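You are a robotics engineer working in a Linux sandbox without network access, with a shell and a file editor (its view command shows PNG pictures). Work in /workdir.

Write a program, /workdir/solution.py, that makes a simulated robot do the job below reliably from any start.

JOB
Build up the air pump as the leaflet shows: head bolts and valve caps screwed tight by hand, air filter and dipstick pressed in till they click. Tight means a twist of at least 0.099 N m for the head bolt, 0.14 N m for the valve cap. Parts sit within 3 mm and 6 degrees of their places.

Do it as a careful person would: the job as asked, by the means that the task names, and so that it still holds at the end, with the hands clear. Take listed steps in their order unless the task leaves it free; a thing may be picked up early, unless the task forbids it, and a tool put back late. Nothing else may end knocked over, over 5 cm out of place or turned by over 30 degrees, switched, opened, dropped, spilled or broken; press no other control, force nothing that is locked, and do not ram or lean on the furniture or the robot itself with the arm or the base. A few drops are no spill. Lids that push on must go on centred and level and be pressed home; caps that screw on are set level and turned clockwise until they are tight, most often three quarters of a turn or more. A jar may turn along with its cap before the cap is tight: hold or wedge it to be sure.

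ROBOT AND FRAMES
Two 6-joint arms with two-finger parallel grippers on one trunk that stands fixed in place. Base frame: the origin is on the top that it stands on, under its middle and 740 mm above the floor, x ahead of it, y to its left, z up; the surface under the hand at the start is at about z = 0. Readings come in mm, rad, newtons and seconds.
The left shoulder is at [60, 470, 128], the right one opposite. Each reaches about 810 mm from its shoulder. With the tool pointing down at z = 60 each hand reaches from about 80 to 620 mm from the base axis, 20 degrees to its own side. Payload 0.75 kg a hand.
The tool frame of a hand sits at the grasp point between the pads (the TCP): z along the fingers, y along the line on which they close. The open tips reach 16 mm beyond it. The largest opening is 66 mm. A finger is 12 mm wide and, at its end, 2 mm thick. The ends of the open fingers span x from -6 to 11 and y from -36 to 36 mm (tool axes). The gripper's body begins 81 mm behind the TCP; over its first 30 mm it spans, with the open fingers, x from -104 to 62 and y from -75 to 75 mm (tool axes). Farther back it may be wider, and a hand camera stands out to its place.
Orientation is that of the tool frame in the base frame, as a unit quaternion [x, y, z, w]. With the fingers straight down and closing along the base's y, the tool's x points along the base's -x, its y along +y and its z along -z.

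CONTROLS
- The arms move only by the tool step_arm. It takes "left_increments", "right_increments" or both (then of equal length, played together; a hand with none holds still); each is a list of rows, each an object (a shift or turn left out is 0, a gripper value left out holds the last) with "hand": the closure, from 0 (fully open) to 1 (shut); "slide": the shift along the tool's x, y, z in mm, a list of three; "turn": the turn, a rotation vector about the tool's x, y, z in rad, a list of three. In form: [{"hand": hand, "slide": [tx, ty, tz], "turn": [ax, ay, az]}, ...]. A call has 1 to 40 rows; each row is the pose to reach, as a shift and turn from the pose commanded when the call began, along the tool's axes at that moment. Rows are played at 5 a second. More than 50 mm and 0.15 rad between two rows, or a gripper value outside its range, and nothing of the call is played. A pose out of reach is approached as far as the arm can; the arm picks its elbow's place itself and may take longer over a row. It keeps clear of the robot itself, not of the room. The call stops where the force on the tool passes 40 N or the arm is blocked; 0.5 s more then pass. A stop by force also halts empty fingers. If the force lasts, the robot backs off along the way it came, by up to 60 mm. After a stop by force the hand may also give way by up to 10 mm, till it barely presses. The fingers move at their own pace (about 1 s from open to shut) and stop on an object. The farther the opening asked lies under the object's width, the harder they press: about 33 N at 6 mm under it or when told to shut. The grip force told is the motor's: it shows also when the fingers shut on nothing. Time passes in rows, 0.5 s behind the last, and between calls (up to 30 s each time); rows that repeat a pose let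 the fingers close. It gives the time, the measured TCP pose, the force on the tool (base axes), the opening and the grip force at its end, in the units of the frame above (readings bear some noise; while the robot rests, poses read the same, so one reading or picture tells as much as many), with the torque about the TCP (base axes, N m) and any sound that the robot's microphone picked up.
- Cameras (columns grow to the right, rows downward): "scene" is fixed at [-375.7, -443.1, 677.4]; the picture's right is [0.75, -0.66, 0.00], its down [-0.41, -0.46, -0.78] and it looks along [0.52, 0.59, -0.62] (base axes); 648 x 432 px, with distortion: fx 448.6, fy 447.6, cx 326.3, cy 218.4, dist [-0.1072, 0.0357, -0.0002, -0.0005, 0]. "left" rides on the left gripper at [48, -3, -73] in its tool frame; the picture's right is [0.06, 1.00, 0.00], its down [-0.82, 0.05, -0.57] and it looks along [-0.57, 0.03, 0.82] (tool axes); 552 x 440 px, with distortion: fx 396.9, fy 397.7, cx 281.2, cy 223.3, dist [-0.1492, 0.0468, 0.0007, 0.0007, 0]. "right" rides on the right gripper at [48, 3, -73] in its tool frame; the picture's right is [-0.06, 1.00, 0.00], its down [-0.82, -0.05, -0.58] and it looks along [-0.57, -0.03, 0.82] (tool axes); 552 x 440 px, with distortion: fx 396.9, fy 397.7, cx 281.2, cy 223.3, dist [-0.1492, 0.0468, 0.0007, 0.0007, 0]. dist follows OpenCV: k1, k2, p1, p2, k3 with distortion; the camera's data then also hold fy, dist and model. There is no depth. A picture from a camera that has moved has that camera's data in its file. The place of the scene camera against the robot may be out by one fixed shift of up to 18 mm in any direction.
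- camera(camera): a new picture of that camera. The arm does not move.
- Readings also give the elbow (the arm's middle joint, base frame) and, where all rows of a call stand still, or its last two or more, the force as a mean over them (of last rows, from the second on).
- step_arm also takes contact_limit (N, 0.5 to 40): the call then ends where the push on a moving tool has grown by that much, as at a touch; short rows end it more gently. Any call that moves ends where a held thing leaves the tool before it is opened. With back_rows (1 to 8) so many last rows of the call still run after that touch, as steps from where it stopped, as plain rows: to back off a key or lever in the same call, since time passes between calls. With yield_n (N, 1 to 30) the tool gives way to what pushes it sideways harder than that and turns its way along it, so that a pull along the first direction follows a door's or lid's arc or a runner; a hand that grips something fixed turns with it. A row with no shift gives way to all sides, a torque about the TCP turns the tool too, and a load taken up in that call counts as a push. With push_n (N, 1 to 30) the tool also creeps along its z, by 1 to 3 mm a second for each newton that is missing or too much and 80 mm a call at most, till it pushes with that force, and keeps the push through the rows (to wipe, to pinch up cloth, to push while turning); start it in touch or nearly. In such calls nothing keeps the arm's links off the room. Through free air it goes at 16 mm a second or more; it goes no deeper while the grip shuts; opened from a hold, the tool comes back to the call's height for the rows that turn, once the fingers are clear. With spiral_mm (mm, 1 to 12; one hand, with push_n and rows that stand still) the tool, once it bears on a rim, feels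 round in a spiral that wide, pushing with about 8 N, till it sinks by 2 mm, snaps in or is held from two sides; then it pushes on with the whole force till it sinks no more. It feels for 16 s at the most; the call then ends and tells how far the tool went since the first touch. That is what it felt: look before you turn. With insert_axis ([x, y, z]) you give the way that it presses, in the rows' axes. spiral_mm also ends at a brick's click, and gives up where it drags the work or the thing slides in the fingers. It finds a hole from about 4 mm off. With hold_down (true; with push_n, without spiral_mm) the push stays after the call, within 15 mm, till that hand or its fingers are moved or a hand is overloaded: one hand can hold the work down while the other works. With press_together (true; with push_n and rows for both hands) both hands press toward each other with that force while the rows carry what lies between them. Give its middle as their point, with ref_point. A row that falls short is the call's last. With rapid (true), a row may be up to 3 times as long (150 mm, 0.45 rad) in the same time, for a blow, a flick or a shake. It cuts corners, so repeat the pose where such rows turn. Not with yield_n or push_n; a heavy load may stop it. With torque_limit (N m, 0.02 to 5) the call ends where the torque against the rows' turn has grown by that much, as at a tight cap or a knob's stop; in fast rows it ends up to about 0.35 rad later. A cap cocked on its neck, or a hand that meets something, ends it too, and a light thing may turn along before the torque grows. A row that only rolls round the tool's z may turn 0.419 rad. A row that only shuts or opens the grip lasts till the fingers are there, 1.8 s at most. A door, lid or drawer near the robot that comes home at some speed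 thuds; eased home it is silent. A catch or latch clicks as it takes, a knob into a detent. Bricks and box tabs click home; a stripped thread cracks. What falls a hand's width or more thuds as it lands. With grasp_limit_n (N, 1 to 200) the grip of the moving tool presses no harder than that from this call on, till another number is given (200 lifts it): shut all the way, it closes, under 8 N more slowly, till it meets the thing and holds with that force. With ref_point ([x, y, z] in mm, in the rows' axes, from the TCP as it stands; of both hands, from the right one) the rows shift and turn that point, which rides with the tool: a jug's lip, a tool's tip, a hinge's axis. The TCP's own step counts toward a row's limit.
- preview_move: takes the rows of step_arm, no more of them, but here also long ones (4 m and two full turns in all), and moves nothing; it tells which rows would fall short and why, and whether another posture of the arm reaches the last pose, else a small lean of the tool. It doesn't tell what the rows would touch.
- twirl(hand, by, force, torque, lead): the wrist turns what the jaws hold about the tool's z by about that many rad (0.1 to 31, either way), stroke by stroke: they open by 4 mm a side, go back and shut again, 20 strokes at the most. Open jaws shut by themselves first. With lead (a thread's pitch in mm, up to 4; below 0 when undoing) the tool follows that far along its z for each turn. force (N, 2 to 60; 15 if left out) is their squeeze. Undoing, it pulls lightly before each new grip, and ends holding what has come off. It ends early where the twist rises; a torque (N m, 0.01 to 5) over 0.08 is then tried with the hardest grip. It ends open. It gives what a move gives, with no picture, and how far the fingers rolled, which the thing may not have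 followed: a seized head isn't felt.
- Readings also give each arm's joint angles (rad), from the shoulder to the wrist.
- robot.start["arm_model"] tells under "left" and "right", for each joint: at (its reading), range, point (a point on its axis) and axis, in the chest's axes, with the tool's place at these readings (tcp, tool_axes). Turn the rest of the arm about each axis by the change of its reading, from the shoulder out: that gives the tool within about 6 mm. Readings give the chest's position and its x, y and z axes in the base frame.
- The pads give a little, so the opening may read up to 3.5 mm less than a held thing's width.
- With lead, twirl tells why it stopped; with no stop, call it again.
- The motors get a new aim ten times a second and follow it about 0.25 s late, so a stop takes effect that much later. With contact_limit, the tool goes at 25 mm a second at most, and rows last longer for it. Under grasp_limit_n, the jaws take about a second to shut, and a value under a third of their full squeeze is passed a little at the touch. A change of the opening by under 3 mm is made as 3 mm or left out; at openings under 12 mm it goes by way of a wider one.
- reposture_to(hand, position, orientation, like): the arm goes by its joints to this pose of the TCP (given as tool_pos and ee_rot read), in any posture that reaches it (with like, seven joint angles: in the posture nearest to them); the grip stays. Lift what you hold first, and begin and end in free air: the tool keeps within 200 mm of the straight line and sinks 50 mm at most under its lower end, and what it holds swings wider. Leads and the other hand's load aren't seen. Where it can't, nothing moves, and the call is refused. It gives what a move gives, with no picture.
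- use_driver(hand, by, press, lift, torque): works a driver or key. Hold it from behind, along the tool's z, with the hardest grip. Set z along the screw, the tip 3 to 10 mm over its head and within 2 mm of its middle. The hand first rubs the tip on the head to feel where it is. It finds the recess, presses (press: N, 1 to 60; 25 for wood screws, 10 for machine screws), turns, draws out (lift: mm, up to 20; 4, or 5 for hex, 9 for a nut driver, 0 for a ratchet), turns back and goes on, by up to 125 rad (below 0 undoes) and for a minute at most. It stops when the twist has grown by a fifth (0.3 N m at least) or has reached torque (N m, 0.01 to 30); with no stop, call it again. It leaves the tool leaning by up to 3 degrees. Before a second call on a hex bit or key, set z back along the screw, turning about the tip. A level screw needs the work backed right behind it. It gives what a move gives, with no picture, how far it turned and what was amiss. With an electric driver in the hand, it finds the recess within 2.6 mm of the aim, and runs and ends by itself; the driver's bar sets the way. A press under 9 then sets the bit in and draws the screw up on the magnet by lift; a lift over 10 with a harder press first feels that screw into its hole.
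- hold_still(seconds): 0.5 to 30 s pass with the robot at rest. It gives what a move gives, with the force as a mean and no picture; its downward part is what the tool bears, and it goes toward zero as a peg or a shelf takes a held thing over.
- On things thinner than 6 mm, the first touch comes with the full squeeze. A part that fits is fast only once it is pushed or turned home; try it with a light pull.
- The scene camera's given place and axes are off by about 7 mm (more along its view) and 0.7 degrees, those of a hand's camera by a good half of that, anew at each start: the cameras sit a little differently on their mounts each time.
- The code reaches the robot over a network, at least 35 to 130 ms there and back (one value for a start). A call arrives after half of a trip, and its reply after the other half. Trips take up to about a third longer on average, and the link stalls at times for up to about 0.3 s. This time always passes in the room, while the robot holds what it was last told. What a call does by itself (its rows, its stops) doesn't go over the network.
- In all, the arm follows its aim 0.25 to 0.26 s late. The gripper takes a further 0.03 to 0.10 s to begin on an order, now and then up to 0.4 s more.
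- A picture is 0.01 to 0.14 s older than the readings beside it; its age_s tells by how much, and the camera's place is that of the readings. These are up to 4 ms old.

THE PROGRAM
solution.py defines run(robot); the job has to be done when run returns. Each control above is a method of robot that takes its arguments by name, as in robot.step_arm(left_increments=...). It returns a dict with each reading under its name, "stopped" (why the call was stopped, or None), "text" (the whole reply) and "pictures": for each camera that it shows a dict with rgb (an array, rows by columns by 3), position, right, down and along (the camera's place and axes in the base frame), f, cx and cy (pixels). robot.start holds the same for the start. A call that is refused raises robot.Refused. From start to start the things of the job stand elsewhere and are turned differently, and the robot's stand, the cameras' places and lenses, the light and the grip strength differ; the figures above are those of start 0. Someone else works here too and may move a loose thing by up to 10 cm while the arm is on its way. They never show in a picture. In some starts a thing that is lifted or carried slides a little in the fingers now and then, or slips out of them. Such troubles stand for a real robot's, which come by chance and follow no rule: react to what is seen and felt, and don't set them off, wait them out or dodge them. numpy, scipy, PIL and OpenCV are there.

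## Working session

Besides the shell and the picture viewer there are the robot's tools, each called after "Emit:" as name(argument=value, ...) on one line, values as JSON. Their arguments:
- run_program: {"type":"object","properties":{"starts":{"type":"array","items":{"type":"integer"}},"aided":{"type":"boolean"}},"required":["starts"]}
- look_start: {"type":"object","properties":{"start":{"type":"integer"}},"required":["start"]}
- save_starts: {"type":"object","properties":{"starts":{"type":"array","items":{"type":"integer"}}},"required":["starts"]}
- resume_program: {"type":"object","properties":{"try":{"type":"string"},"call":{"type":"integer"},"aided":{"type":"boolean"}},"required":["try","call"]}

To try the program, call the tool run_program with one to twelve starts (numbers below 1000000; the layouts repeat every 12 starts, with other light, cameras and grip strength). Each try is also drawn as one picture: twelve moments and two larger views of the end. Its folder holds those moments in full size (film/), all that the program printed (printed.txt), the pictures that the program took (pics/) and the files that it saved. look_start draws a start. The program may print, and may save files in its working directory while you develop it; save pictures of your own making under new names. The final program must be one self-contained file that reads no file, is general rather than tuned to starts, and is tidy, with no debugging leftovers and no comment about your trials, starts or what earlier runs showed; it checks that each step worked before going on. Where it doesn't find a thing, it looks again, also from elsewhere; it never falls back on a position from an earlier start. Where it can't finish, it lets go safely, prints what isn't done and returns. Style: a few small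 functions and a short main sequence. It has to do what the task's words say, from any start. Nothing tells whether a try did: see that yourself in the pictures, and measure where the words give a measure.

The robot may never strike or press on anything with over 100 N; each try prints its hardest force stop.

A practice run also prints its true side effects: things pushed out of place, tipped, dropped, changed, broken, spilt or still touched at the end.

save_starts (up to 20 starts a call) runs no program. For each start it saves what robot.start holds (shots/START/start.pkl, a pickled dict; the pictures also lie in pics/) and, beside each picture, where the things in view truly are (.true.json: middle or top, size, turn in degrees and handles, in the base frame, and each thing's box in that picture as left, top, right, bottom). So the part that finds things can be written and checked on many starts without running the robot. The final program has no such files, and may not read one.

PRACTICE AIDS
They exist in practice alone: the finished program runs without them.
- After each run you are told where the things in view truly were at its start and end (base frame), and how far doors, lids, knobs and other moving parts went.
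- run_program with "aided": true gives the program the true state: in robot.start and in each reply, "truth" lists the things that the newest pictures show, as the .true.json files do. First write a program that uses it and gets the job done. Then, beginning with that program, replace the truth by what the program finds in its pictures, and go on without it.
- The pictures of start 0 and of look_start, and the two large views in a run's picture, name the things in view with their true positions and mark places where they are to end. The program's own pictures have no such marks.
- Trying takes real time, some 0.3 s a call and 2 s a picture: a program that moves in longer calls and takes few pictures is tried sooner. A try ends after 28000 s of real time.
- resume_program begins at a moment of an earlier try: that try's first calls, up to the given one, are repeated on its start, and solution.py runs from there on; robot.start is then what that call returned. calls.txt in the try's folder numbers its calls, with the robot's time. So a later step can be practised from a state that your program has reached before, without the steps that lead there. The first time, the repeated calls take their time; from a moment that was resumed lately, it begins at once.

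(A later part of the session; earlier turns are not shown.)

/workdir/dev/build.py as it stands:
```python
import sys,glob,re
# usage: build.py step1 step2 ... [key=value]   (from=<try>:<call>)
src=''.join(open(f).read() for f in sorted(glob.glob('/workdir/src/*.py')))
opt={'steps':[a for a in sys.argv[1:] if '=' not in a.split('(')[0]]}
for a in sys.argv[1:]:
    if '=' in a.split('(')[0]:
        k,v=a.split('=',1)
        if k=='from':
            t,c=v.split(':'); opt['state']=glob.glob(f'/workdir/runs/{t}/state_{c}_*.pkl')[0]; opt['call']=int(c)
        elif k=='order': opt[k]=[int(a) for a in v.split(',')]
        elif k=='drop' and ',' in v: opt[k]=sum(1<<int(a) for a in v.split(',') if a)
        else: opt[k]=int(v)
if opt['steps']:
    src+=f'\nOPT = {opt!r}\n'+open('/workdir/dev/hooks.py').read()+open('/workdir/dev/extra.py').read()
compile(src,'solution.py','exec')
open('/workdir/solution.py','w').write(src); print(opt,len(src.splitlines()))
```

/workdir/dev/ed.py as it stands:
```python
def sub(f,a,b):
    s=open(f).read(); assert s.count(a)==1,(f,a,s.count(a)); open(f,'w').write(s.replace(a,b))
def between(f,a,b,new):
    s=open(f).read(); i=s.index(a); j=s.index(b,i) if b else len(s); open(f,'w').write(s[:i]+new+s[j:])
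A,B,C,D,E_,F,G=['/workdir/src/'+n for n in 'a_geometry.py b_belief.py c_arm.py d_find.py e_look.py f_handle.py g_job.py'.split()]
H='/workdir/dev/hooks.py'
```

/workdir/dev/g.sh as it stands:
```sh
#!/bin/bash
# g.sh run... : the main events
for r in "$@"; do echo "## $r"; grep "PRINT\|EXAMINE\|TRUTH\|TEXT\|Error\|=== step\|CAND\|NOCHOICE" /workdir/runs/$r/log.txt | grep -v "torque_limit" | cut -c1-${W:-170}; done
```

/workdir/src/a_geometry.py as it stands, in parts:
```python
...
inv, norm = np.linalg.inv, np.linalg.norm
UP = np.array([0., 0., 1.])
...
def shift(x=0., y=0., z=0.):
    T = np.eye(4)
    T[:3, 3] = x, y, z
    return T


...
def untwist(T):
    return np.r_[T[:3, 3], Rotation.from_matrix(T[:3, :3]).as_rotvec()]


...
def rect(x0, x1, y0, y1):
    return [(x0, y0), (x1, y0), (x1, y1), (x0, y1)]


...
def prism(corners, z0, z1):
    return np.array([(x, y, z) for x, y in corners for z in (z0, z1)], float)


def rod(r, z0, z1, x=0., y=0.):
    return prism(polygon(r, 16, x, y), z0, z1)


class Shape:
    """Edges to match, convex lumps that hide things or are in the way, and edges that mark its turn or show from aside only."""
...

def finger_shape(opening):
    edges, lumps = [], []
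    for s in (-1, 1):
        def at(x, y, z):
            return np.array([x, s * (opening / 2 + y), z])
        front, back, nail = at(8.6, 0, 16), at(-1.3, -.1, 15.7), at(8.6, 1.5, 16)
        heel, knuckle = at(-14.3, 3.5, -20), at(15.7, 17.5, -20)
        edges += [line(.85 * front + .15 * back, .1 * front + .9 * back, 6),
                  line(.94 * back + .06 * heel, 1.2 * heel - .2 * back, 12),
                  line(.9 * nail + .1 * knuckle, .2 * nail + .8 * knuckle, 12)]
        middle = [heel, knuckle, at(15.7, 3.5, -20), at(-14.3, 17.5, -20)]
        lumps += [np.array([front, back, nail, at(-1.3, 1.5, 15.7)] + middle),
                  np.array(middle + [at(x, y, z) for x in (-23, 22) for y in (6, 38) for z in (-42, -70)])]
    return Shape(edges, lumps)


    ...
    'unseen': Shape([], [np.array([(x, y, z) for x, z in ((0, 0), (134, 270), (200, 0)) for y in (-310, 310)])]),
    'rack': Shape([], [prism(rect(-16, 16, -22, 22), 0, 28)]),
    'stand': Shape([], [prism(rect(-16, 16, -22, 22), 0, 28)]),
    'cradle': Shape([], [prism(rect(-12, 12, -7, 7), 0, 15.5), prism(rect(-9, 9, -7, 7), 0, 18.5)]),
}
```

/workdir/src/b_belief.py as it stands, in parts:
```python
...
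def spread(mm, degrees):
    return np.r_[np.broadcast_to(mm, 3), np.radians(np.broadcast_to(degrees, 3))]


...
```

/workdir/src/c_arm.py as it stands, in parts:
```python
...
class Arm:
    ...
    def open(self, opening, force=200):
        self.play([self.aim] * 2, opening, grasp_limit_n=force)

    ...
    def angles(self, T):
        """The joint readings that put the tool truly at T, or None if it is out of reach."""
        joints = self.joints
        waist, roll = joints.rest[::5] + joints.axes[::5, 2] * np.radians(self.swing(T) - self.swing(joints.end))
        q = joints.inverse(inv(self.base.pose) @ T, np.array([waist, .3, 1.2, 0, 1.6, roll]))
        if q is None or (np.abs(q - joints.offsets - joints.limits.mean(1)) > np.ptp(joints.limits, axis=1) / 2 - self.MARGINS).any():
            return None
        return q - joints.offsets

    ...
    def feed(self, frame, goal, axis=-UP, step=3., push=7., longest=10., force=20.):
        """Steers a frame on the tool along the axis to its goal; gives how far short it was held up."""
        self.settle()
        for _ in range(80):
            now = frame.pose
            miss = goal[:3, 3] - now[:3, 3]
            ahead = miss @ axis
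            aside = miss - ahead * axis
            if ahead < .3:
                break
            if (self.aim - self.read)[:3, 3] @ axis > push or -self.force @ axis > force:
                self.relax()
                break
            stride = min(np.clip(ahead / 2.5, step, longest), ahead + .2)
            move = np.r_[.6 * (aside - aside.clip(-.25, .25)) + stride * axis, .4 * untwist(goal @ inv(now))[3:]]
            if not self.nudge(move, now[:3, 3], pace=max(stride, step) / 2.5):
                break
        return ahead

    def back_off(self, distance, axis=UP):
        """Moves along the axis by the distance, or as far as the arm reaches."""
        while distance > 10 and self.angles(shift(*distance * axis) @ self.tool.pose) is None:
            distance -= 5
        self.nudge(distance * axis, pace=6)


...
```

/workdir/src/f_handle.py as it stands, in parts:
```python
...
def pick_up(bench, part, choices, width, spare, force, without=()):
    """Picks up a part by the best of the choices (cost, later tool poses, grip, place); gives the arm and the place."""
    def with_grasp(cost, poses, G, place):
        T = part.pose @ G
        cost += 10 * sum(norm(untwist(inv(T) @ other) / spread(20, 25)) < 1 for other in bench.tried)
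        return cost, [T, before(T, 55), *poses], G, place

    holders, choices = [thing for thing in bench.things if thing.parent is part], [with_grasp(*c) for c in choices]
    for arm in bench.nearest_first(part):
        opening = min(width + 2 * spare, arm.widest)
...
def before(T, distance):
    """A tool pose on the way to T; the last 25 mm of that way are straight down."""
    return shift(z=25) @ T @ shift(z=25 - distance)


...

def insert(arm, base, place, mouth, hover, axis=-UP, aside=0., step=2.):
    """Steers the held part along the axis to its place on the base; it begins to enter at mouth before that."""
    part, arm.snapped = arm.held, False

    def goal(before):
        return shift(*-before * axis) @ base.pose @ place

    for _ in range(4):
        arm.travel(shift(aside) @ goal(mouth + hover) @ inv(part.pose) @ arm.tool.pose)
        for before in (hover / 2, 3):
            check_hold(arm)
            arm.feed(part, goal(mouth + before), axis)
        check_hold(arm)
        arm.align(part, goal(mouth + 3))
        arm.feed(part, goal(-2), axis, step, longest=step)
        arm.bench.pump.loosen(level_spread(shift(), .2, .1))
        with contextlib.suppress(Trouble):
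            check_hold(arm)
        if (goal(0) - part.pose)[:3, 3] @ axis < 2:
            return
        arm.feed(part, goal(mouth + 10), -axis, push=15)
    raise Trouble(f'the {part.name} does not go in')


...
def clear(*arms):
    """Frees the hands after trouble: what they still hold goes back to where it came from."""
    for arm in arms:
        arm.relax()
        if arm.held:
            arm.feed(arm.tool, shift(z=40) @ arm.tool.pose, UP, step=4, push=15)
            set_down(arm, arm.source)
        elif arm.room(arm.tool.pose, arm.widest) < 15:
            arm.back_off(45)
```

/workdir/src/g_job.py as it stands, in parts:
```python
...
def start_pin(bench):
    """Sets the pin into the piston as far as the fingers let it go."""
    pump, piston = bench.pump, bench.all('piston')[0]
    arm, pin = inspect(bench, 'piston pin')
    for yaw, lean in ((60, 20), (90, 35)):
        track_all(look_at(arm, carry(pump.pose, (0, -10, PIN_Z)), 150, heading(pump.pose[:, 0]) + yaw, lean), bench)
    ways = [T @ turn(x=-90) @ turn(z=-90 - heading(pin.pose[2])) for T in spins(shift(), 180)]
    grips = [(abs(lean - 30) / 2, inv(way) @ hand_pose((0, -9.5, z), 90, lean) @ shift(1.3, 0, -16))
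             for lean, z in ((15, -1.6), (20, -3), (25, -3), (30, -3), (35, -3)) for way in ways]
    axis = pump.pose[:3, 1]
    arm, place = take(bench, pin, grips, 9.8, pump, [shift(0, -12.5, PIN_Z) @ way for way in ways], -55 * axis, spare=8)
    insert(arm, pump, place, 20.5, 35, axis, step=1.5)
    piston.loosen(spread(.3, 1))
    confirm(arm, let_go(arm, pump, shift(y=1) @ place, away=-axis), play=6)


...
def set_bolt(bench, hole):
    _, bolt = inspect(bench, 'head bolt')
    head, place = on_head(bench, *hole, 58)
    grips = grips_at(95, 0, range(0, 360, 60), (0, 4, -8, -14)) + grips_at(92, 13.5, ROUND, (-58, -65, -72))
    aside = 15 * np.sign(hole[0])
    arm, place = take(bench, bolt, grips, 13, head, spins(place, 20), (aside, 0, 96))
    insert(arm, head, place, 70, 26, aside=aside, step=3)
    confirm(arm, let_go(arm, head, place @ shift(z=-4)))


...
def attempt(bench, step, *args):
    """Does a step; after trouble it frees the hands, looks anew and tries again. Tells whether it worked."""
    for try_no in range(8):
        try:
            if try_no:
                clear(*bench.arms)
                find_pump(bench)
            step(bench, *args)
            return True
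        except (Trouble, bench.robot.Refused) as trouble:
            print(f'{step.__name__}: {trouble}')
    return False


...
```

```bash
cd /workdir; cp -r src src_old6; ls runs | tail -14; W=140 dev/g.sh 042_start26 | tail -22; W=140 dev/g.sh 042_start24 | tail -32; W=140 dev/g.sh 042_start31 | tail -25
```

```text
041_start8
041_start9
042_start24
042_start25
042_start26
042_start27
042_start28
042_start29
042_start30
042_start31
042_start32
042_start33
042_start34
042_start35
[507] NOCHOICE right 432
[509] NOCHOICE left 432
[509] PRINT set_bolt: the head bolt lay awkwardly
[519] NOCHOICE right 432
[521] NOCHOICE left 432
[521] PRINT set_bolt: the head bolt lay awkwardly
[531] NOCHOICE right 432
[533] NOCHOICE left 432
[533] PRINT set_bolt: the head bolt lay awkwardly
[543] NOCHOICE right 432
[545] NOCHOICE left 432
[545] PRINT set_bolt: the head bolt lay awkwardly
[555] NOCHOICE right 432
[557] NOCHOICE left 432
[557] PRINT set_bolt: the head bolt lay awkwardly
[567] NOCHOICE right 432
[569] NOCHOICE left 432
[569] PRINT set_bolt: the head bolt lay awkwardly
[579] NOCHOICE right 432
[581] NOCHOICE left 432
[581] PRINT set_bolt: the head bolt lay awkwardly
[583] PRINT Not done: set_bolt, set_bolt, set_bolt, set_bolt, screw_bolt, screw_bolt, screw_bolt, screw_bolt, fit_valve, fit_valve, fit_spri
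## 042_start24
[70] === step 0 fit_piston () clock 86 real 82 cpu 11
[122] CAND barrel 0.66@25,270,-0
[122] CAND head 0.66@149,226,-0
[122] CAND piston 0.54@2,103,0
[122] CAND air filter 0.65@221,335,20
[122] CAND valve cap 0.61@120,-199,0 0.58@243,-33,0 0.32@232,269,0 0.28@106,85,0
[122] CAND valve spring 0.72@76,-55,-0 0.69@51,-249,0
[122] CAND head bolt 0.49@210,-132,5 0.45@212,-240,5 0.44@213,-202,5 0.42@212,-166,5 0.28@118,59,5 0.27@219,286,5 0.26@171,290,5 0.24@169,-2
[122] CAND piston pin 0.65@26,-99,21 0.62@224,-177,21 0.45@197,46,21 0.43@247,277,21 0.41@247,303,21 0.39@206,77,21 0.37@58,27,21 0.36@184,-
[122] CAND dipstick 0.57@222,274,4 0.26@181,123,4 0.24@56,299,4 0.21@37,-61,4
[122] CAND valve 0.64@28,-175,-0 0.63@103,-142,-0 0.36@188,-2,-0 0.35@216,375,0 0.34@25,-79,0 0.34@209,-271,-0 0.32@20,-120,0 0.27@34,-116,-
[198] === step 1 start_pin () clock 256 real 402 cpu 56
[319] === step 2 push_pin () clock 382 real 509 cpu 64
[340] TRUTH []
[340] === step 3 fit_barrel () clock 404 real 525 cpu 65
[429] === step 4 fit_head () clock 497 real 621 cpu 71
[489] === step 5 set_bolt ((22, 22),) clock 557 real 687 cpu 76
[574] === step 6 set_bolt ((-22, -22),) clock 652 real 832 cpu 82
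[663] === step 7 set_bolt ((-22, 22),) clock 748 real 964 cpu 88
[742] === step 8 set_bolt ((22, -22),) clock 853 real 1113 cpu 101
[827] PRINT set_bolt: the right hand finds no clear way
[829] PRINT set_bolt: the right arm is at the end of its reach
[830] PRINT set_bolt: the right arm is at the end of its reach
[831] PRINT set_bolt: the right arm is at the end of its reach
[832] PRINT set_bolt: the right arm is at the end of its reach
[833] PRINT set_bolt: the right arm is at the end of its reach
[834] PRINT set_bolt: the right arm is at the end of its reach
[835] PRINT set_bolt: the right arm is at the end of its reach
[836] PRINT Not done: set_bolt, screw_bolt, screw_bolt, screw_bolt, screw_bolt, fit_valve, fit_valve, fit_spring, fit_spring, set_cap, set_c
[122] CAND valve spring 0.78@27,-209,-0 0.58@-17,-233,-0
[122] CAND head bolt 0.50@205,-166,5 0.49@204,-129,5 0.48@204,-201,5 0.48@205,-237,5 0.32@28,279,5 0.29@108,293,5 0.29@216,287,5 0.25@198,12
[122] CAND piston pin 0.68@19,-99,21 0.50@177,231,21 0.48@296,-85,21 0.45@179,256,21 0.45@202,53,21 0.42@200,73,21 0.42@202,92,21 0.41@191,5
[122] CAND dipstick 0.57@217,276,4 0.26@186,129,4 0.23@36,-59,4 0.21@35,-81,4
[122] CAND valve 0.64@103,-303,0 0.63@3,-160,-0 0.37@23,-78,-0 0.34@19,-120,0 0.33@211,239,-0 0.31@27,-113,0 0.22@213,-85,-0
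[145] PRINT fit_piston: the piston's bore does not show
[163] PRINT fit_piston: the piston is not where it was
[221] CAND piston 0.56@-11,103,0 0.33@208,248,18 0.28@56,43,18 0.27@55,100,18
[238] EXAMINE piston True [-11.45 103.25  16.55] tilt 0 toward 136
[314] === step 1 start_pin () clock 390 real 507 cpu 83
[396] === step 2 push_pin () clock 473 real 576 cpu 87
[417] TRUTH []
[417] === step 3 fit_barrel () clock 496 real 591 cpu 88
[499] === step 4 fit_head () clock 583 real 676 cpu 94
[560] === step 5 set_bolt ((22, 22),) clock 643 real 755 cpu 99
[705] === step 6 set_bolt ((-22, -22),) clock 796 real 997 cpu 110
[873] PRINT set_bolt: the head bolt does not go in
[877] PRINT set_bolt: the right arm is at the end of its reach
[878] PRINT set_bolt: the right arm is at the end of its reach
[879] PRINT set_bolt: the right arm is at the end of its reach
[880] PRINT set_bolt: the right arm is at the end of its reach
[881] PRINT set_bolt: the right arm is at the end of its reach
[882] PRINT set_bolt: the right arm is at the end of its reach
[883] PRINT set_bolt: the right arm is at the end of its reach
[884] PRINT Not done: set_bolt, set_bolt, set_bolt, screw_bolt, screw_bolt, screw_bolt, screw_bolt, fit_valve, fit_valve, fit_spring, fit_sp
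```

```bash
cd /workdir; for s in 25 26 27 29 30; do echo "## $s"; awk '/=== step 1 /{f=1} /=== step 2 /{f=0} f' runs/042_start$s/log.txt | grep "piston pin \[" | grep -v track | awk '{print}' | sed 's/ z \[[^]]*\]//; s/yaw [-0-9]*//' | awk -F'[][]' '{split($4,a," "); if (a[2]>-37) print "["$2"]", $4, "| lag", $6, "| F", $8}' | head -34; done
```

```text
## 25
[251]   0.17 -36.98  81.02 | lag 0.51 0.30 0.73 | F -1.00 -4.00 -1.00
[252]   0.70 -35.48  82.25 | lag  0.03 -0.02 -0.01 | F -2.00 -4.00 -1.00
[254]  -0.58 -36.26  81.71 | lag 0.87 0.42 0.15 | F  1.00  5.00 -2.00
[255]  -1.14 -34.79  82.16 | lag  0.77  0.06 -0.34 | F  0.00 -4.00  1.00
[256]  -0.94 -33.69  81.96 | lag  1.09  0.46 -0.16 | F -1.00 -5.00  0.00
[257]  -1.60 -31.88  82.32 | lag  2.10  0.15 -0.47 | F -1.00 -4.00  0.00
[258]  -0.16 -30.30  81.86 | lag  1.48  0.06 -0.09 | F -1.00 -5.00 -1.00
[259]   0.06 -28.11  82.16 | lag  1.26 -0.65 -0.40 | F -1.00 -5.00 -1.00
[260]   0.46 -27.21  81.66 | lag  0.86 -0.06  0.08 | F -2.00 -4.00 -0.00
[261]   0.56 -26.01  81.66 | lag 0.62 0.24 0.13 | F -2.00 -4.00  1.00
[262]   0.48 -24.59  82.02 | lag  0.53  0.33 -0.13 | F -1.00 -4.00 -1.00
[263]   0.18 -23.51  81.97 | lag  0.70  0.74 -0.11 | F -1.00 -5.00 -1.00
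[264]   0.27 -21.22  81.87 | lag  0.60 -0.07 -0.02 | F -1.00 -4.00  0.00
[265]   0.32 -19.79  81.53 | lag 0.49 0.03 0.37 | F -1.00 -4.00 -0.00
[266]  -0.08 -18.20  82.03 | lag  0.83 -0.07  0.01 | F -1.00 -5.00 -0.00
[267]  -0.28 -16.20  81.94 | lag  1.02 -0.56  0.13 | F -1.00 -4.00 -1.00
[268]  -0.30 -14.92  82.11 | lag  1.03 -0.35 -0.06 | F -2.00 -4.00 -1.00
[269]  -0.40 -13.42  81.91 | lag  1.13 -0.35  0.14 | F -2.00 -4.00 -0.00
[270]  -0.10 -11.63  81.81 | lag  0.90 -0.65  0.24 | F -2.00 -4.00 -0.00
[271]  -0.20 -10.53  82.11 | lag  0.98 -0.42 -0.05 | F -1.00 -4.00 -1.00
## 26
[246]   0.32 -36.15  81.82 | lag -0.09 -0.34 -0.73 | F -1.00 -5.00 -1.00
[248]   0.21 -35.36  82.74 | lag -0.00 -0.79 -1.08 | F -0.00 -2.00 -1.00
[249]  -0.53 -35.09  82.90 | lag  0.67 -1.55 -1.81 | F 1.00 3.00 0.00
[250]  -0.62 -35.88  81.24 | lag  1.20 -1.39 -0.75 | F 2.00 5.00 0.00
[251]  -1.44 -36.24  81.67 | lag  2.28 -1.07 -0.61 | F -0.00 -1.00 -4.00
[252]   0.73 -36.59  81.63 | lag  1.17 -0.60 -0.39 | F -0.00  1.00 -2.00
[253]   0.27 -35.88  82.44 | lag  1.17 -0.90 -0.94 | F  1.00 -0.00 -2.00
[254]  -1.28 -34.02  81.77 | lag  1.51 -0.30  0.69 | F -1.00 -4.00  0.00
[255]  -1.14 -33.35  81.49 | lag 1.90 0.52 0.93 | F -1.00 -6.00  0.00
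[256]   0.17 -33.41  80.55 | lag 1.10 2.02 1.89 | F -2.00 -9.00  0.00
[257]   0.12 -33.39  79.28 | lag 1.08 3.40 3.66 | F  -2.00 -11.00   2.00
[258]   0.33 -33.32  79.33 | lag 0.87 4.75 4.94 | F  -2.00 -14.00  -1.00
[259]   0.89 -31.67  80.14 | lag 0.32 4.58 5.58 | F  -2.00 -12.00  -0.00
[260]   1.06 -30.40  81.01 | lag -0.16  4.84  5.77 | F  -2.00 -13.00   2.00
[261]   1.21 -29.57  81.96 | lag -0.74  5.54  5.30 | F  -2.00 -15.00   1.00
[262]   1.81 -28.36  82.19 | lag -1.88  5.83  5.09 | F  -2.00 -16.00   1.00
[263]   2.02 -27.17  81.98 | lag -3.00  6.13  5.30 | F  -2.00 -15.00   1.00
[264]   1.82 -26.01  82.10 | lag -3.83  6.44  5.10 | F  -1.00 -15.00   1.00
[265]   1.41 -24.21  82.60 | lag -4.34  6.13  4.58 | F  -1.00 -14.00   1.00
[266]   1.52 -23.37  82.65 | lag -5.20  6.82  4.36 | F  -2.00 -16.00   1.00
[267]   1.50 -21.23  83.13 | lag -5.97  6.21  3.70 | F  -1.00 -15.00   1.00
[268]   1.46 -19.95  82.72 | lag -6.54  6.41  3.58 | F  -2.00 -16.00   2.00
[269]   1.49 -19.26  82.39 | lag -7.33  7.22  3.62 | F  -1.00 -15.00   3.00
[270]   1.47 -19.04  82.34 | lag  0.00 -0.20  0.10 | F  1.00  4.00 -1.00
[272]   0.43 -34.22  80.89 | lag  0.16 -2.01  0.33 | F  1.00  5.00 -1.00
[288]  -1.11 -36.20  82.13 | lag  0.80 -0.05 -0.44 | F -1.00 -5.00  1.00
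[290]  -2.06 -35.82  81.89 | lag  1.59 -0.23 -0.06 | F  2.00  5.00 -2.00
[291]  -1.97 -35.80  82.03 | lag  2.60 -0.33 -0.06 | F -0.00  2.00 -2.00
[292]   0.93 -36.54  82.04 | lag  0.83  0.17 -0.24 | F  0.00 -2.00 -2.00
[293]  -0.00 -36.07  82.92 | lag  0.77  0.09 -1.12 | F -0.00  1.00 -0.00
[294]   0.44 -34.62  84.19 | lag  0.14 -1.27 -2.88 | F 1.00 2.00 2.00
[295]  -0.34 -35.97  80.64 | lag  0.26 -0.90 -0.90 | F 0.00 1.00 1.00
[296]  -0.21 -34.78  81.17 | lag -0.21  0.30  0.07 | F -1.00 -4.00 -1.00
[297]  -0.81 -33.13  81.32 | lag 0.37 0.18 0.30 | F -1.00 -3.00  2.00
## 27
[252]   0.64 -35.83  81.55 | lag -1.56  0.16  1.12 | F -1.00 -4.00 -0.00
[254]   0.04 -34.21  81.33 | lag -0.19  0.14  0.51 | F -1.00 -4.00 -0.00
[255]   0.38 -33.08  80.99 | lag -0.59  0.52  1.11 | F -1.00 -4.00 -1.00
[256]   0.24 -32.25  81.76 | lag -0.57  1.21  0.85 | F -2.00 -4.00 -1.00
[257]  -0.93 -29.83  81.29 | lag 0.52 0.31 1.36 | F -1.00 -5.00  0.00
[258]  -0.43 -28.60  81.84 | lag 0.41 0.62 1.14 | F -0.00 -4.00 -0.00
[259]  -0.26 -26.76  82.07 | lag 0.41 0.33 0.96 | F -2.00 -5.00 -1.00
[260]  -0.15 -25.48  82.13 | lag 0.34 0.53 0.86 | F -1.00 -4.00 -1.00
[261]   0.24 -23.87  82.03 | lag -0.03  0.42  0.94 | F -2.00 -4.00 -1.00
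[262]   0.22 -22.06  81.95 | lag -0.01  0.11  1.02 | F -1.00 -6.00 -0.00
[263]   0.21 -20.68  82.01 | lag 0.01 0.20 0.91 | F -1.00 -5.00 -1.00
[264]   0.27 -19.81  82.27 | lag -0.07  0.78  0.58 | F -1.00 -4.00 -1.00
[265]   0.64 -17.97  81.22 | lag -0.49  0.46  1.64 | F -1.00 -4.00  1.00
[266]   0.31 -16.93  81.40 | lag -0.41  0.95  1.84 | F -1.00 -4.00  1.00
[267]   0.11 -15.85  81.38 | lag -0.33  1.35  2.05 | F -0.00 -4.00  0.00
[268]   0.14 -13.58  81.72 | lag -0.36  0.56  1.88 | F -1.00 -5.00 -2.00
[269]   0.11 -12.38  81.83 | lag -0.38  0.85  1.79 | F -0.00 -5.00 -1.00
[270]   0.30 -11.07  81.84 | lag -0.61  1.05  1.79 | F -2.00 -5.00 -1.00
[271]   0.48 -10.42  81.70 | lag -0.77  1.23  1.99 | F -1.00 -4.00 -0.00
## 29
[250]   0.23 -35.75  81.43 | lag  0.20 -1.00  1.00 | F -0.00 -4.00  0.00
[252]   0.37 -32.79  83.06 | lag -0.72 -1.83 -1.47 | F -0.00 -2.00  1.00
[253]   0.53 -32.62  82.04 | lag -0.89 -0.55 -0.98 | F  0.00 -4.00 -0.00
[254]  -0.15 -30.78  81.18 | lag -0.25 -0.87 -0.12 | F -1.00 -3.00 -0.00
[255]  -0.39 -29.91  80.96 | lag -0.01 -0.28  0.40 | F -1.00 -4.00 -1.00
[256]  -0.42 -28.22  82.23 | lag  0.02 -0.50 -0.45 | F -2.00 -4.00 -1.00
[257]   0.01 -26.31  82.02 | lag -0.20 -0.83 -0.19 | F -1.00 -5.00  0.00
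[258]  -0.07 -25.43  82.31 | lag -0.16 -0.22 -0.48 | F -1.00 -5.00  0.00
[259]  -0.08 -23.72  82.50 | lag -0.25 -0.42 -0.71 | F -1.00 -5.00 -1.00
[260]  -0.14 -22.57  81.86 | lag -0.08 -0.11 -0.25 | F -1.00 -6.00  0.00
[261]   0.07 -20.87  82.15 | lag -0.26 -0.33 -0.57 | F -1.00 -4.00 -2.00
[262]  -0.86 -19.32  81.99 | lag  0.56 -0.34 -0.39 | F -1.00 -4.00  1.00
[263]  -0.32 -17.67  82.24 | lag  0.30 -0.44 -0.59 | F -1.00 -4.00 -0.00
[264]  -0.06 -16.50  81.91 | lag  0.31 -0.12 -0.26 | F -0.00 -5.00  1.00
[265]   0.24 -15.19  82.00 | lag  0.04  0.09 -0.35 | F -2.00 -5.00 -1.00
[266]   0.16 -12.49  82.00 | lag  0.18 -1.10 -0.33 | F -1.00 -5.00 -0.00
[267]   0.07 -11.49  82.19 | lag  0.32 -0.59 -0.51 | F -1.00 -5.00 -0.00
[268]  -0.07 -10.63  82.25 | lag  0.35 -0.29 -0.60 | F -2.00 -5.00 -1.00
## 30
[244]   0.29 -35.34  83.08 | lag  0.25  0.15 -0.10 | F -2.00 -4.00 -1.00
[246]  -0.86 -33.99  82.90 | lag  0.80 -1.81 -0.49 | F -1.00 -1.00  0.00
[247]   0.67 -34.86  82.16 | lag -0.10 -2.39 -0.46 | F  1.00  4.00 -2.00
[248]   1.02 -35.06  82.98 | lag -0.87 -2.99 -1.38 | F  1.00  5.00 -1.00
[249]   0.50 -36.45  81.85 | lag -1.06 -2.24 -0.96 | F  2.00  6.00 -1.00
[250]  -0.84 -35.81  81.29 | lag 1.07 0.90 0.60 | F -1.00 -4.00 -1.00
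[251]  -0.48 -34.73  80.87 | lag 1.09 1.29 1.26 | F -1.00 -4.00 -0.00
[252]  -0.38 -34.33  80.77 | lag 1.12 2.38 1.87 | F -2.00 -4.00 -1.00
[253]  -0.63 -33.47  80.83 | lag 1.49 2.97 2.34 | F -1.00 -3.00  0.00
[254]   0.41 -30.75  82.63 | lag 0.72 1.76 1.18 | F  0.00 -5.00 -0.00
[255]   0.29 -29.99  82.36 | lag 0.74 2.47 1.17 | F -2.00 -5.00 -1.00
[256]   0.54 -27.77  82.33 | lag 0.52 1.77 1.20 | F -2.00 -5.00  0.00
[257]   0.23 -26.20  81.67 | lag 0.67 1.68 1.77 | F -1.00 -5.00 -0.00
[258]   0.06 -25.08  81.82 | lag 0.89 2.08 1.71 | F -1.00 -5.00 -0.00
[259]  -0.04 -23.79  81.93 | lag 1.01 2.28 1.63 | F -0.00 -5.00 -0.00
[260]  -0.02 -21.80  81.82 | lag 0.93 1.79 1.75 | F -1.00 -6.00  0.00
[261]  -0.03 -20.80  81.63 | lag 1.02 2.30 1.95 | F -1.00 -4.00 -0.00
[262]  -0.49 -18.76  81.93 | lag 1.34 1.70 1.64 | F -2.00 -5.00 -0.00
[263]   0.04 -17.08  82.14 | lag 0.97 1.49 1.40 | F -0.00 -4.00  0.00
[264]  -0.19 -16.06  81.97 | lag 1.26 1.97 1.58 | F -0.00 -5.00  0.00
[265]  -0.07 -14.87  81.67 | lag 1.17 2.26 1.86 | F -1.00 -5.00  0.00
[266]   0.27 -12.98  81.99 | lag 0.89 1.85 1.59 | F -2.00 -5.00 -1.00
[267]   0.09 -11.58  81.79 | lag 1.10 1.95 1.79 | F -0.00 -5.00  1.00
[268]   0.13 -10.49  81.78 | lag 1.03 2.13 1.78 | F -1.00 -5.00 -0.00
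```

```bash
cd /workdir; cat > /tmp/e1.py <<'EOF'
exec(open('/workdir/dev/ed.py').read())
# B
sub(C,"""        if q is None or (np.abs(q - joints.offsets - joints.limits.mean(1)) > np.ptp(joints.limits, axis=1) / 2 - self.MARGINS).any():
            return None
""","""        centres = joints.limits.mean(1)
        leeway = np.maximum(np.ptp(joints.limits, axis=1) / 2 - self.MARGINS, np.abs(joints.read - centres) + .02)
        if q is None or (np.abs(q - joints.offsets - centres) > leeway).any():
            return None
""")
sub(C,"while distance > 10 and self.angles","while distance > 0 and self.angles")
# C
sub(C,"""            if (self.aim - self.read)[:3, 3] @ axis > push or -self.force @ axis > force:
""","""            lag, against = (self.aim - self.read)[:3, 3] @ axis, -self.force @ axis
            if lag > push + 8 * (against < 5) or against > force:
""")
sub(F,"""            arm.feed(arm.tool, shift(z=40) @ arm.tool.pose, UP, step=4, push=15)
            set_down""","""            arm.back_off(40)
            set_down""")
# D
sub(F,"def insert(arm, base, place, mouth, hover, axis=-UP, aside=0., step=2.):","def insert(arm, base, place, mouth, hover, axis=-UP, aside=0., step=2., push=7.):")
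sub(F,"arm.feed(part, goal(-2), axis, step, longest=step)","arm.feed(part, goal(-2), axis, step, push, longest=step)")
sub(G,"insert(arm, pump, place, 20.5, 35, axis, step=1.5)","insert(arm, pump, place, 20.5, 35, axis, step=1.5, push=4)")
# A
sub(G,"(0, 4, -8, -14))","(0, 4, -8, -14, -20, -28))")
sub(G,"(aside, 0, 96))","(aside, 0, 108))")
# E
sub(A,"""    'rack': Shape([], [prism(rect(-16, 16, -22, 22), 0, 28)]),
    'stand': Shape([], [prism(rect(-16, 16, -22, 22), 0, 28)]),
    'cradle': Shape([], [prism(rect(-12, 12, -7, 7), 0, 15.5), prism(rect(-9, 9, -7, 7), 0, 18.5)]),
""","""    'rack': Shape([], [prism(rect(-16, 16, -22, 22), 0, 28), *tabs(42, 30)]),
    'stand': Shape([], [prism(rect(-18, 18, -22, 22), 0, 28), *tabs(42, 30)]),
    'cradle': Shape([], [prism(rect(-12, 12, -7, 7), 0, 15.5), prism(rect(-9, 9, -7, 7), 0, 18.5), *tabs(29, 18.5)]),
""")
sub(A,"""def finger_shape(opening):""","""def tabs(end, screw):
    \"\"\"The strip and the two screws that fix a holder to the bench.\"\"\"
    return [prism(rect(-12, 12, -end, end), 0, 3), rod(5, 0, 6.5, 0, screw), rod(5, 0, 6.5, 0, -screw)]


def finger_shape(opening):""")
sub(F,"""    def with_grasp(cost, poses, G, place):
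        T = part.pose @ G
        cost += 10 * sum(norm(untwist(inv(T) @ other) / spread(20, 25)) < 1 for other in bench.tried)
        return cost, [T, before(T, 55), *poses], G, place

    holders, choices = [thing for thing in bench.things if thing.parent is part], [with_grasp(*c) for c in choices]
""","""    def with_grasps(holders):
        for cost, poses, G, place in choices:
            T = part.pose @ G
            failures = sum(norm(untwist(inv(T) @ other) / spread(20, 25)) < 1 for other in bench.tried)
            if holders or failures < 2:
                yield cost + 10 * failures, [T, before(T, 55), *poses], G, place

    holders = [thing for thing in bench.things if thing.parent is part]
    choices = list(with_grasps(holders))
""")
sub(G,"""    for try_no in range(8):
        try:
""","""    bench.tried.clear()
    for try_no in range(8):
        try:
""")
EOF
python3 /tmp/e1.py; grep -n "tried" src/*.py; cat dev/st.py; python3 dev/build.py all
```

```text
src/c_arm.py:259:        self.lost, self.tried = collections.defaultdict(list), []
src/f_handle.py:32:            failures = sum(norm(untwist(inv(T) @ other) / spread(20, 25)) < 1 for other in bench.tried)
src/f_handle.py:42:            bench.tried.append(choice[1][0])
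src/g_job.py:184:    bench.tried.clear()
import os,sys,builtins
os.chdir('/tmp')
S={'__name__':'sol'}
exec(open('/workdir/solution.py').read(),S)
class _D: n=0; bench=None
S['DEV']=_D; S['log']=lambda *a:None
globals().update({k:v for k,v in S.items() if not k.startswith('__') and k!='print'})
def state(run,call):
    import glob
    b=Upk(open(glob.glob(f'/workdir/runs/{run}/state_{call}_*.pkl')[0],'rb')).load(); _D.bench=b; return b
{'steps': ['all']} 1881
```

```bash
cd /workdir; python3 dev/build.py all from=042_start26:489 until=9 clock=6000
```

```text
{'steps': ['all'], 'state': '/workdir/runs/042_start26/state_489_5.pkl', 'call': 489, 'until': 9, 'clock': 6000} 1881
```

Emit:
resume_program(try="042_start26", call=489)

```text
start 26: the program ran to its end; ended at 951 s after 313 calls; force stops 0; side effects: none; picture: runs/043_start26/film.png
truly, at the start (base frame, mm): piston middle [-1.0, 138.0, 17.0], turned -125.0 degrees; cylinder barrel middle [15.0, 258.0, 28.0], turned -60.0 degrees; cylinder head middle [123.0, 240.0, 14.0], turned -83.0 degrees; brass valve middle [-12.0, -78.0, 7.0], turned -104.0 degrees; brass valve middle [94.0, -87.0, 7.0], turned -104.0 degrees; valve spring middle [-29.0, -154.0, 8.0], turned -87.0 degrees; head bolt middle [210.0, -131.0, 57.0], turned -90.0 degrees; head bolt middle [210.0, -167.0, 57.0], turned -90.0 degrees; head bolt middle [210.0, -203.0, 57.0], turned -90.0 degrees; head bolt middle [210.0, -239.0, 57.0], turned -90.0 degrees; valve cap middle [164.0, -50.0, 11.0], turned -107.0 degrees; valve cap middle [141.0, -201.0, 11.0], turned -111.0 degrees; air filter middle [220.0, 336.0, 50.0], turned -90.0 degrees; dipstick middle [220.0, 274.0, 26.0], turned -90.0 degrees; wood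 block middle [542.0, -428.0, 20.0], turned -87.0 degrees; grease tin middle [545.0, -300.0, 30.0], turned -85.0 degrees
truly, at the end (base frame, mm): cylinder barrel middle [156.0, 61.0, 86.0], turned -89.0 degrees; cylinder head middle [156.0, 61.0, 122.0], turned -89.0 degrees; brass valve middle [-12.0, -78.0, 7.0], turned -104.0 degrees; valve spring middle [16.0, -180.0, 8.0], turned -72.0 degrees; brass valve middle [94.0, -87.0, 7.0], turned -104.0 degrees; valve spring middle [-29.0, -154.0, 8.0], turned -87.0 degrees; head bolt middle [178.0, 84.0, 106.0], turned 151.0 degrees; head bolt middle [135.0, 39.0, 106.0], turned -49.0 degrees; head bolt middle [134.0, 83.0, 106.0], turned 91.0 degrees; head bolt middle [179.0, 40.0, 106.0], turned 52.0 degrees; valve cap middle [164.0, -50.0, 11.0], turned -107.0 degrees; valve cap middle [141.0, -201.0, 11.0], turned -111.0 degrees; air filter middle [220.0, 336.0, 50.0], turned -90.0 degrees; dipstick middle [220.0, 274.0, 26.0], turned -90.0 degrees; crankcase middle [148.0, 62.0, 46.0], turned -89.0 degrees; leaflet middle [418.0, -6.0, 133.0], turned -98.0 degrees
```

```bash
cd /workdir; grep -h "CHOICE\|PRINT" runs/043_start26/log.txt; python3 dev/build.py all from=042_start24:742 until=9 clock=6000
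```

```text
[499] CHOICE right ['11.3/-6/28', '15.0/-5/28', '8.6/-137/28', '15.0/-136/28']
[580] CHOICE right ['10.2/-3/4', '15.0/-3/4', '8.4/19/4', '15.0/17/4']
[656] CHOICE right ['12.9/-0/20', '15.0/-0/20', '7.9/159/20', '15.0/157/20']
[734] CHOICE right ['15.0/3/14', '15.0/3/14', '8.6/124/14', '15.0/126/14']
{'steps': ['all'], 'state': '/workdir/runs/042_start24/state_742_8.pkl', 'call': 742, 'until': 9, 'clock': 6000} 1881
```

Emit:
resume_program(try="042_start24", call=742)

```text
start 24: the program ran to its end; ended at 946 s after 81 calls; force stops 1, the hardest at 40 N; side effects: none; picture: runs/044_start24/film.png
truly, at the start (base frame, mm): piston middle [0.0, 104.0, 17.0], turned -96.0 degrees; piston pin middle [25.0, -100.0, 21.0], turned 1.0 degrees; cylinder barrel middle [24.0, 270.0, 28.0], turned -77.0 degrees; cylinder head middle [148.0, 226.0, 14.0], turned -98.0 degrees; brass valve middle [27.0, -173.0, 7.0], turned -67.0 degrees; valve spring middle [75.0, -56.0, 8.0], turned -68.0 degrees; brass valve middle [103.0, -141.0, 7.0], turned -115.0 degrees; valve spring middle [48.0, -248.0, 8.0], turned -115.0 degrees; head bolt middle [210.0, -131.0, 57.0], turned -90.0 degrees; head bolt middle [210.0, -167.0, 57.0], turned -90.0 degrees; head bolt middle [210.0, -203.0, 57.0], turned -90.0 degrees; head bolt middle [210.0, -239.0, 57.0], turned -90.0 degrees; valve cap middle [244.0, -33.0, 11.0], turned -55.0 degrees; valve cap middle [120.0, -198.0, 11.0], turned -68.0 degrees; air filter middle [220.0, 336.0, 50.0], turned -90.0 degrees; dipstick middle [220.0, 274.0, 26.0], turned -90.0 degrees
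truly, at the end (base frame, mm): cylinder barrel middle [155.0, 57.0, 86.0], turned -89.0 degrees; cylinder head middle [155.0, 57.0, 122.0], turned -89.0 degrees; brass valve middle [27.0, -173.0, 7.0], turned -67.0 degrees; valve spring middle [75.0, -56.0, 8.0], turned -68.0 degrees; brass valve middle [103.0, -141.0, 7.0], turned -115.0 degrees; valve spring middle [48.0, -248.0, 8.0], turned -115.0 degrees; head bolt middle [177.0, 79.0, 106.0], turned 83.0 degrees; head bolt middle [178.0, 35.0, 106.0], turned 50.0 degrees; head bolt middle [133.0, 78.0, 106.0], turned -149.0 degrees; head bolt middle [134.0, 34.0, 106.0], turned -48.0 degrees; valve cap middle [244.0, -33.0, 11.0], turned -55.0 degrees; valve cap middle [120.0, -198.0, 11.0], turned -68.0 degrees; air filter middle [220.0, 336.0, 50.0], turned -90.0 degrees; dipstick middle [220.0, 274.0, 26.0], turned -90.0 degrees; crankcase middle [148.0, 57.0, 46.0], turned -89.0 degrees; leaflet middle [430.0, 133.0, 133.0], turned -85.0 degrees
```

```bash
cd /workdir; grep -h "CHOICE\|PRINT" runs/044_start24/log.txt; python3 dev/build.py all from=042_start31:560 until=9 clock=6000
```

```text
[753] CHOICE right ['15.0/-3/14', '15.0/-3/14', '8.6/124/14', '15.0/125/14']
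{'steps': ['all'], 'state': '/workdir/runs/042_start31/state_560_5.pkl', 'call': 560, 'until': 9, 'clock': 6000} 1881
```

Emit:
resume_program(try="042_start31", call=560)

```text
start 31: the program ran to its end; ended at 1000 s after 318 calls; force stops 0; side effects: none; picture: runs/045_start31/film.png
truly, at the start (base frame, mm): piston middle [35.0, 137.0, 17.0], turned -90.0 degrees; piston pin middle [25.0, -100.0, 21.0], turned 1.0 degrees; cylinder barrel middle [18.0, 247.0, 28.0], turned -91.0 degrees; cylinder head middle [148.0, 238.0, 14.0], turned -94.0 degrees; brass valve middle [8.0, -162.0, 7.0], turned -101.0 degrees; valve spring middle [32.0, -210.0, 8.0], turned -92.0 degrees; brass valve middle [108.0, -304.0, 7.0], turned -124.0 degrees; valve spring middle [-12.0, -234.0, 8.0], turned -93.0 degrees; head bolt middle [210.0, -131.0, 57.0], turned -90.0 degrees; head bolt middle [210.0, -167.0, 57.0], turned -90.0 degrees; head bolt middle [210.0, -203.0, 57.0], turned -90.0 degrees; head bolt middle [210.0, -239.0, 57.0], turned -90.0 degrees; valve cap middle [154.0, -67.0, 11.0], turned -52.0 degrees; valve cap middle [139.0, -161.0, 11.0], turned -78.0 degrees; air filter middle [220.0, 336.0, 50.0], turned -90.0 degrees; dipstick middle [220.0, 274.0, 26.0], turned -90.0 degrees
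truly, at the end (base frame, mm): cylinder barrel middle [155.0, 49.0, 86.0], turned -90.0 degrees; cylinder head middle [155.0, 49.0, 122.0], turned -90.0 degrees; brass valve middle [8.0, -162.0, 7.0], turned -101.0 degrees; valve spring middle [32.0, -210.0, 8.0], turned -92.0 degrees; brass valve middle [108.0, -304.0, 7.0], turned -124.0 degrees; valve spring middle [-12.0, -234.0, 8.0], turned -93.0 degrees; head bolt middle [133.0, 27.0, 106.0], turned -50.0 degrees; head bolt middle [177.0, 71.0, 105.0], turned -177.0 degrees; head bolt middle [133.0, 71.0, 106.0], turned 90.0 degrees; head bolt middle [177.0, 27.0, 106.0], turned -71.0 degrees; valve cap middle [154.0, -67.0, 11.0], turned -52.0 degrees; valve cap middle [139.0, -161.0, 11.0], turned -78.0 degrees; air filter middle [220.0, 336.0, 50.0], turned -90.0 degrees; dipstick middle [220.0, 274.0, 26.0], turned -90.0 degrees; crankcase middle [147.0, 50.0, 46.0], turned -90.0 degrees; leaflet middle [382.0, 19.0, 133.0], turned -79.0 degrees
```

```bash
cd /workdir; grep -n "TEXT" runs/044_start24/log.txt | cut -c1-300; n=$(grep "TEXT" runs/044_start24/log.txt | head -1 | awk -F'[][]' '{print $2}'); awk -F'[][]' -v n=$n '$2>=n-10 && $2<=n+6' runs/044_start24/log.txt | cut -c1-200
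```

```text
92:[818] TEXT step_arm {} stops so far: 1, the hardest at 40 N | stopped in row 2 (right hand): the force on the tool passed its limit at 40 N (the readings are from after the stop); the commanded pose is now the measured one
[808] r 3 head bolt [ 21.86 -22.15  84.73] z [0.11 0.15] yaw -159 lag [-1.15  0.73 -2.58] F [0.00 4.00 2.00] M 0.03 w 12.2 26.8
[809] r 3 head bolt [ 22.15 -22.24  83.72] z [0.11 0.14] yaw -159 lag [-1.37  0.81 -4.58] F [0.00 5.00 2.00] M 0.01 w 12.2 27.3
[810] r 3 head bolt [ 21.76 -21.83  79.03] z [ 0.16 -0.01] yaw -160 lag [-1.15  0.59 -2.88] F [1.00 6.00 0.00] M -0.00 w 12.2 26.7
[811] r 3 head bolt [ 21.94 -22.14  75.92] z [ 0.17 -0.01] yaw -160 lag [-1.25  0.95 -2.78] F [1.00 6.00 2.00] M 0.01 w 12.2 27.2
[812] r 3 head bolt [ 21.96 -22.53  75.91] z [0.15 0.10] yaw -160 lag [-1.26  1.22 -5.79] F [-0.00  1.00  1.00] M -0.05 w 12.2 26.9
[813] r 3 head bolt [ 22.32 -21.02  74.86] z [ 0.06 -0.21] yaw -159 lag [-1.48  0.32 -7.69] F [0.00 2.00 0.00] M 0.04 w 12.2 27.2
[814] r 3 head bolt [ 23.08 -21.57  65.25] z [-0.04  0.48] yaw -159 lag [-2.12 -0.57 -1.19] F [-0.00 -3.00 -1.00] M -0.02 w 12.2 26.5
[815] r 3 head bolt [ 23.25 -21.88  61.04] z [-0.03  0.47] yaw -159 lag [-2.57 -0.71  0.01] F [ 1.00 10.00  0.00] M 0.01 w 12.2 27.7
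[816] r 3 head bolt [ 22.66 -22.12  58.17] z [0.01 0.25] yaw -159 lag [-2.44 -0.37 -0.09] F [ 2.00 10.00  2.00] M 0.01 w 12.2 26.9
[817] r 3 head bolt [ 22.56 -22.22  57.39] z [-0.07 -0.00] yaw -159 lag [-2.28  0.04 -1.97] F [ 2.00 12.00  1.00] M -0.04 w 12.2 27.2
[818] TEXT step_arm {} stops so far: 1, the hardest at 40 N | stopped in row 2 (right hand): the force on the tool passed its limit at 40 N (the readings are from after the stop); the commanded pose i
[818] r 2 head bolt [ 21.39 -21.95  54.20] z [0.16 0.03] yaw -160 lag [0.00 0.00 0.00] F [-0.00 -4.00 -6.00] M 0.02 w 12.2 26.9
[819]   track held head bolt 0.78 moved [ 0.95  0.35 -0.44] at [-18.53  -1.21  92.08] r[-83.53 145.04  -9.30]
[819]   track loose crankcase 0.59 moved [ 0.60 -1.13 -0.22] at [156.24  56.68   0.04] r[ 0.14 -0.05  1.09]
[819]   track loose valve cap 0.67 moved [-0.49  0.02 -0.23] at [244.97 -33.06  -0.01] r[-0.00 -0.00 -0.00]
[819]   track on barrel 0.75 moved [ 0.10 -0.01 -0.02] at [ 0.39 -0.10 58.10] r[-0.02 -0.38  0.10]
[819]   track on head 0.51 moved [-0.07  0.01 -0.06] at [  0.41   0.01 107.65] r[-0.11 -0.01 -0.19]
[819]   track on head bolt 0.34 moved [0.00 0.00 0.00] at [22.11 21.76 52.86] r[  0.24  -0.06 179.37]
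[819]   track on head bolt 0.46 moved [ 0.08 -0.19  0.46] at [-21.55 -22.21  54.01] r[ 0.10  0.06 39.80]
[820] r 1 tcp [ 19.14 -22.63 147.67] z [12.63  4.08] yaw -160 lag [ 0.23 -1.36 -0.15] F [ 2.00 12.00  2.00] M -0.00 w 12.2 27.1
[821] r 2 tcp [ 19.02 -23.14 146.85] z [12.64  3.96] yaw -160 lag [ 0.33 -0.86  0.65] F [2.00 7.00 1.00] M 0.00 w 24.1 0.1
[822] r 6 tcp [ 19.38 -23.43 180.61] z [12.64  3.74] yaw -159 lag [ 0.03 -0.66  1.85] F [ 0.00 -2.00 -2.00] M -0.03 w 24.1 0.1
[823]   track loose crankcase 0.64 moved [ 0.37 -0.28 -0.11] at [156.48  56.59   0.04] r[ 0.15 -0.08  1.14]
[823]   track on head bolt 0.84 moved [-0.14 -0.18 -0.18] at [ 22.21 -22.34  53.53] r[  0.56   0.28 139.55]
[823] SITS head bolt True [-0.13 -0.18 -0.16] 0.5
```

```bash
cd /workdir; grep -h "CHOICE\|PRINT\|TEXT" runs/045_start31/log.txt | cut -c1-200; cat runs/044_start24/calls.txt | tail -90 | cut -c1-160 | head -5
```

```text
[570] CHOICE right ['3.7/-64/28', '15.0/-62/28', '6.1/-158/28', '15.0/-157/28']
[647] CHOICE right ['15.0/-7/4', '15.0/-7/4', '8.4/17/4', '15.0/16/4']
[727] CHOICE right ['12.7/-2/20', '15.0/-2/20', '7.8/157/20', '15.0/155/20']
[810] CHOICE right ['15.0/1/4', '15.0/1/4', '8.3/2/4', '15.0/4/4']
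734 845.4 s step_arm
735 846.5 s step_arm
736 847.4 s step_arm
737 848.2 s step_arm
738 848.3 s camera
```

```bash
cd /workdir; for s in 31 33; do echo "## $s"; awk -F'[][]' '$2>=122 && $2<=166' runs/042_start$s/log.txt | grep "piston\|clarity\|PRINT\|NOCHOICE" | grep -v CAND | cut -c1-260; done
```

```text
## 31
[126]   track loose piston 0.64 moved [0.59 0.65 0.06] at [ 30.26 139.00   0.00] r[ 0.00  0.00 -1.57]
[126]   track loose piston 0.64 moved [0.00 0.01 0.04] at [ 30.42 138.41   0.01] r[ 0.00 -0.00 -1.87]
[130]   track loose piston 0.04 moved [0.00 0.00 0.00] at [ 30.42 138.41   0.01] r[ 0.00 -0.00 -1.87]
[132]   clarity [0.02, 0.03, 0.01, 0.01, 0.02, 0.02, 0.01, 0.01, 0.02, 0.02, 0.04, 0.02, 0.02, 0.02, 0.02, 0.04, 0.02, 0.01, 0.01, 0.02, 0.03, 0.05, 0.07, 0.05, 0.02, 0.01, 0.01, 0.01, 0.02, 0.02]
[134]   track loose piston 0.03 moved [0.00 0.00 0.00] at [ 30.42 138.41   0.01] r[ 0.00 -0.00 -1.87]
[136]   clarity [0.01, 0.03, 0.04, 0.04, 0.01, 0.03, 0.04, 0.03, 0.05, 0.04, 0.05, 0.02, 0.02, 0.0, 0.02, 0.03, 0.01, 0.01, 0.0, 0.02, 0.02, 0.03, 0.05, 0.03, 0.02, 0.01, 0.03, 0.04, 0.08, 0.03]
[139]   track loose piston 0.01 moved [0.00 0.00 0.00] at [ 30.42 138.41   0.01] r[ 0.00 -0.00 -1.87]
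[141]   clarity [0.05, 0.07, 0.06, 0.05, 0.07, 0.05, 0.06, 0.04, 0.04, 0.05, 0.05, 0.06, 0.03, 0.02, 0.02, 0.01, 0.02, 0.03, 0.03, 0.02, 0.01, 0.01, 0.01, 0.04, 0.02, 0.02, 0.02, 0.01, 0.03, 0.02]
[145]   track loose piston 0.01 moved [0.00 0.00 0.00] at [ 30.42 138.41   0.01] r[ 0.00 -0.00 -1.87]
[145] PRINT fit_piston: the piston's bore does not show
[145]   clarity [0.01, 0.0, 0.01, 0.01, 0.02, 0.03, 0.02, 0.01, 0.02, 0.01, 0.02, 0.02, 0.01, 0.03, 0.03, 0.03, 0.04, 0.03, 0.05, 0.04, 0.02, 0.02, 0.03, 0.03, 0.02, 0.0, 0.01, 0.0, 0.0, 0.01]
[159]   track loose piston 0.13 moved [0.00 0.00 0.00] at [ 30.16 138.42   0.01] r[ 0.00 -0.00 -1.87]
[163]   track loose piston 0.08 moved [0.00 0.00 0.00] at [ 30.16 138.42   0.01] r[ 0.00 -0.00 -1.87]
[163] PRINT fit_piston: the piston is not where it was
## 33
[126]   track loose piston 0.62 moved [0.86 0.32 0.08] at [ 15.65 158.34   0.00] r[ 0.00  0.00 -0.80]
[126]   track loose piston 0.60 moved [0.01 0.01 0.07] at [ 15.65 158.19   0.01] r[ 0.00  0.00 -1.09]
[130]   track loose piston 0.03 moved [0.00 0.00 0.00] at [ 15.65 158.19   0.01] r[ 0.00  0.00 -1.09]
[132]   clarity [0.02, 0.01, 0.01, 0.0, 0.01, 0.02, 0.02, 0.01, 0.01, 0.02, 0.01, 0.02, 0.02, 0.02, 0.03, 0.02, 0.01, 0.01, 0.02, 0.02, 0.03, 0.02, 0.03, 0.03, 0.02, 0.02, 0.01, 0.02, 0.02, 0.02]
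[134]   track loose piston 0.02 moved [0.00 0.00 0.00] at [ 15.65 158.19   0.01] r[ 0.00  0.00 -1.09]
[136]   clarity [0.02, 0.05, 0.03, 0.04, 0.05, 0.04, 0.06, 0.08, 0.09, 0.09, 0.06, 0.07, 0.05, 0.05, 0.06, 0.07, 0.05, 0.04, 0.02, 0.02, 0.03, 0.02, 0.03, 0.02, 0.03, 0.01, 0.01, 0.03, 0.01, 0.02]
[139]   track loose piston 0.01 moved [0.00 0.00 0.00] at [ 15.65 158.19   0.01] r[ 0.00  0.00 -1.09]
[141]   clarity [0.03, 0.03, 0.03, 0.04, 0.03, 0.03, 0.02, 0.04, 0.02, 0.01, 0.01, 0.01, 0.01, 0.02, 0.02, 0.01, 0.01, 0.02, 0.04, 0.04, 0.05, 0.06, 0.03, 0.04, 0.04, 0.03, 0.01, 0.03, 0.02, 0.01]
[145]   track loose piston 0.03 moved [0.00 0.00 0.00] at [ 15.65 158.19   0.01] r[ 0.00  0.00 -1.09]
[145] PRINT fit_piston: the piston's bore does not show
[145]   clarity [0.04, 0.05, 0.05, 0.04, 0.06, 0.05, 0.04, 0.04, 0.05, 0.08, 0.1, 0.08, 0.06, 0.09, 0.1, 0.05, 0.03, 0.03, 0.03, 0.02, 0.01, 0.01, 0.01, 0.02, 0.01, 0.02, 0.04, 0.04, 0.02, 0.04]
[159]   track loose piston 0.14 moved [0.00 0.00 0.00] at [ 15.33 158.22   0.01] r[ 0.00  0.00 -1.08]
[163]   track loose piston 0.17 moved [0.00 0.00 0.00] at [ 15.33 158.22   0.01] r[ 0.00  0.00 -1.08]
[163] PRINT fit_piston: the piston is not where it was
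```

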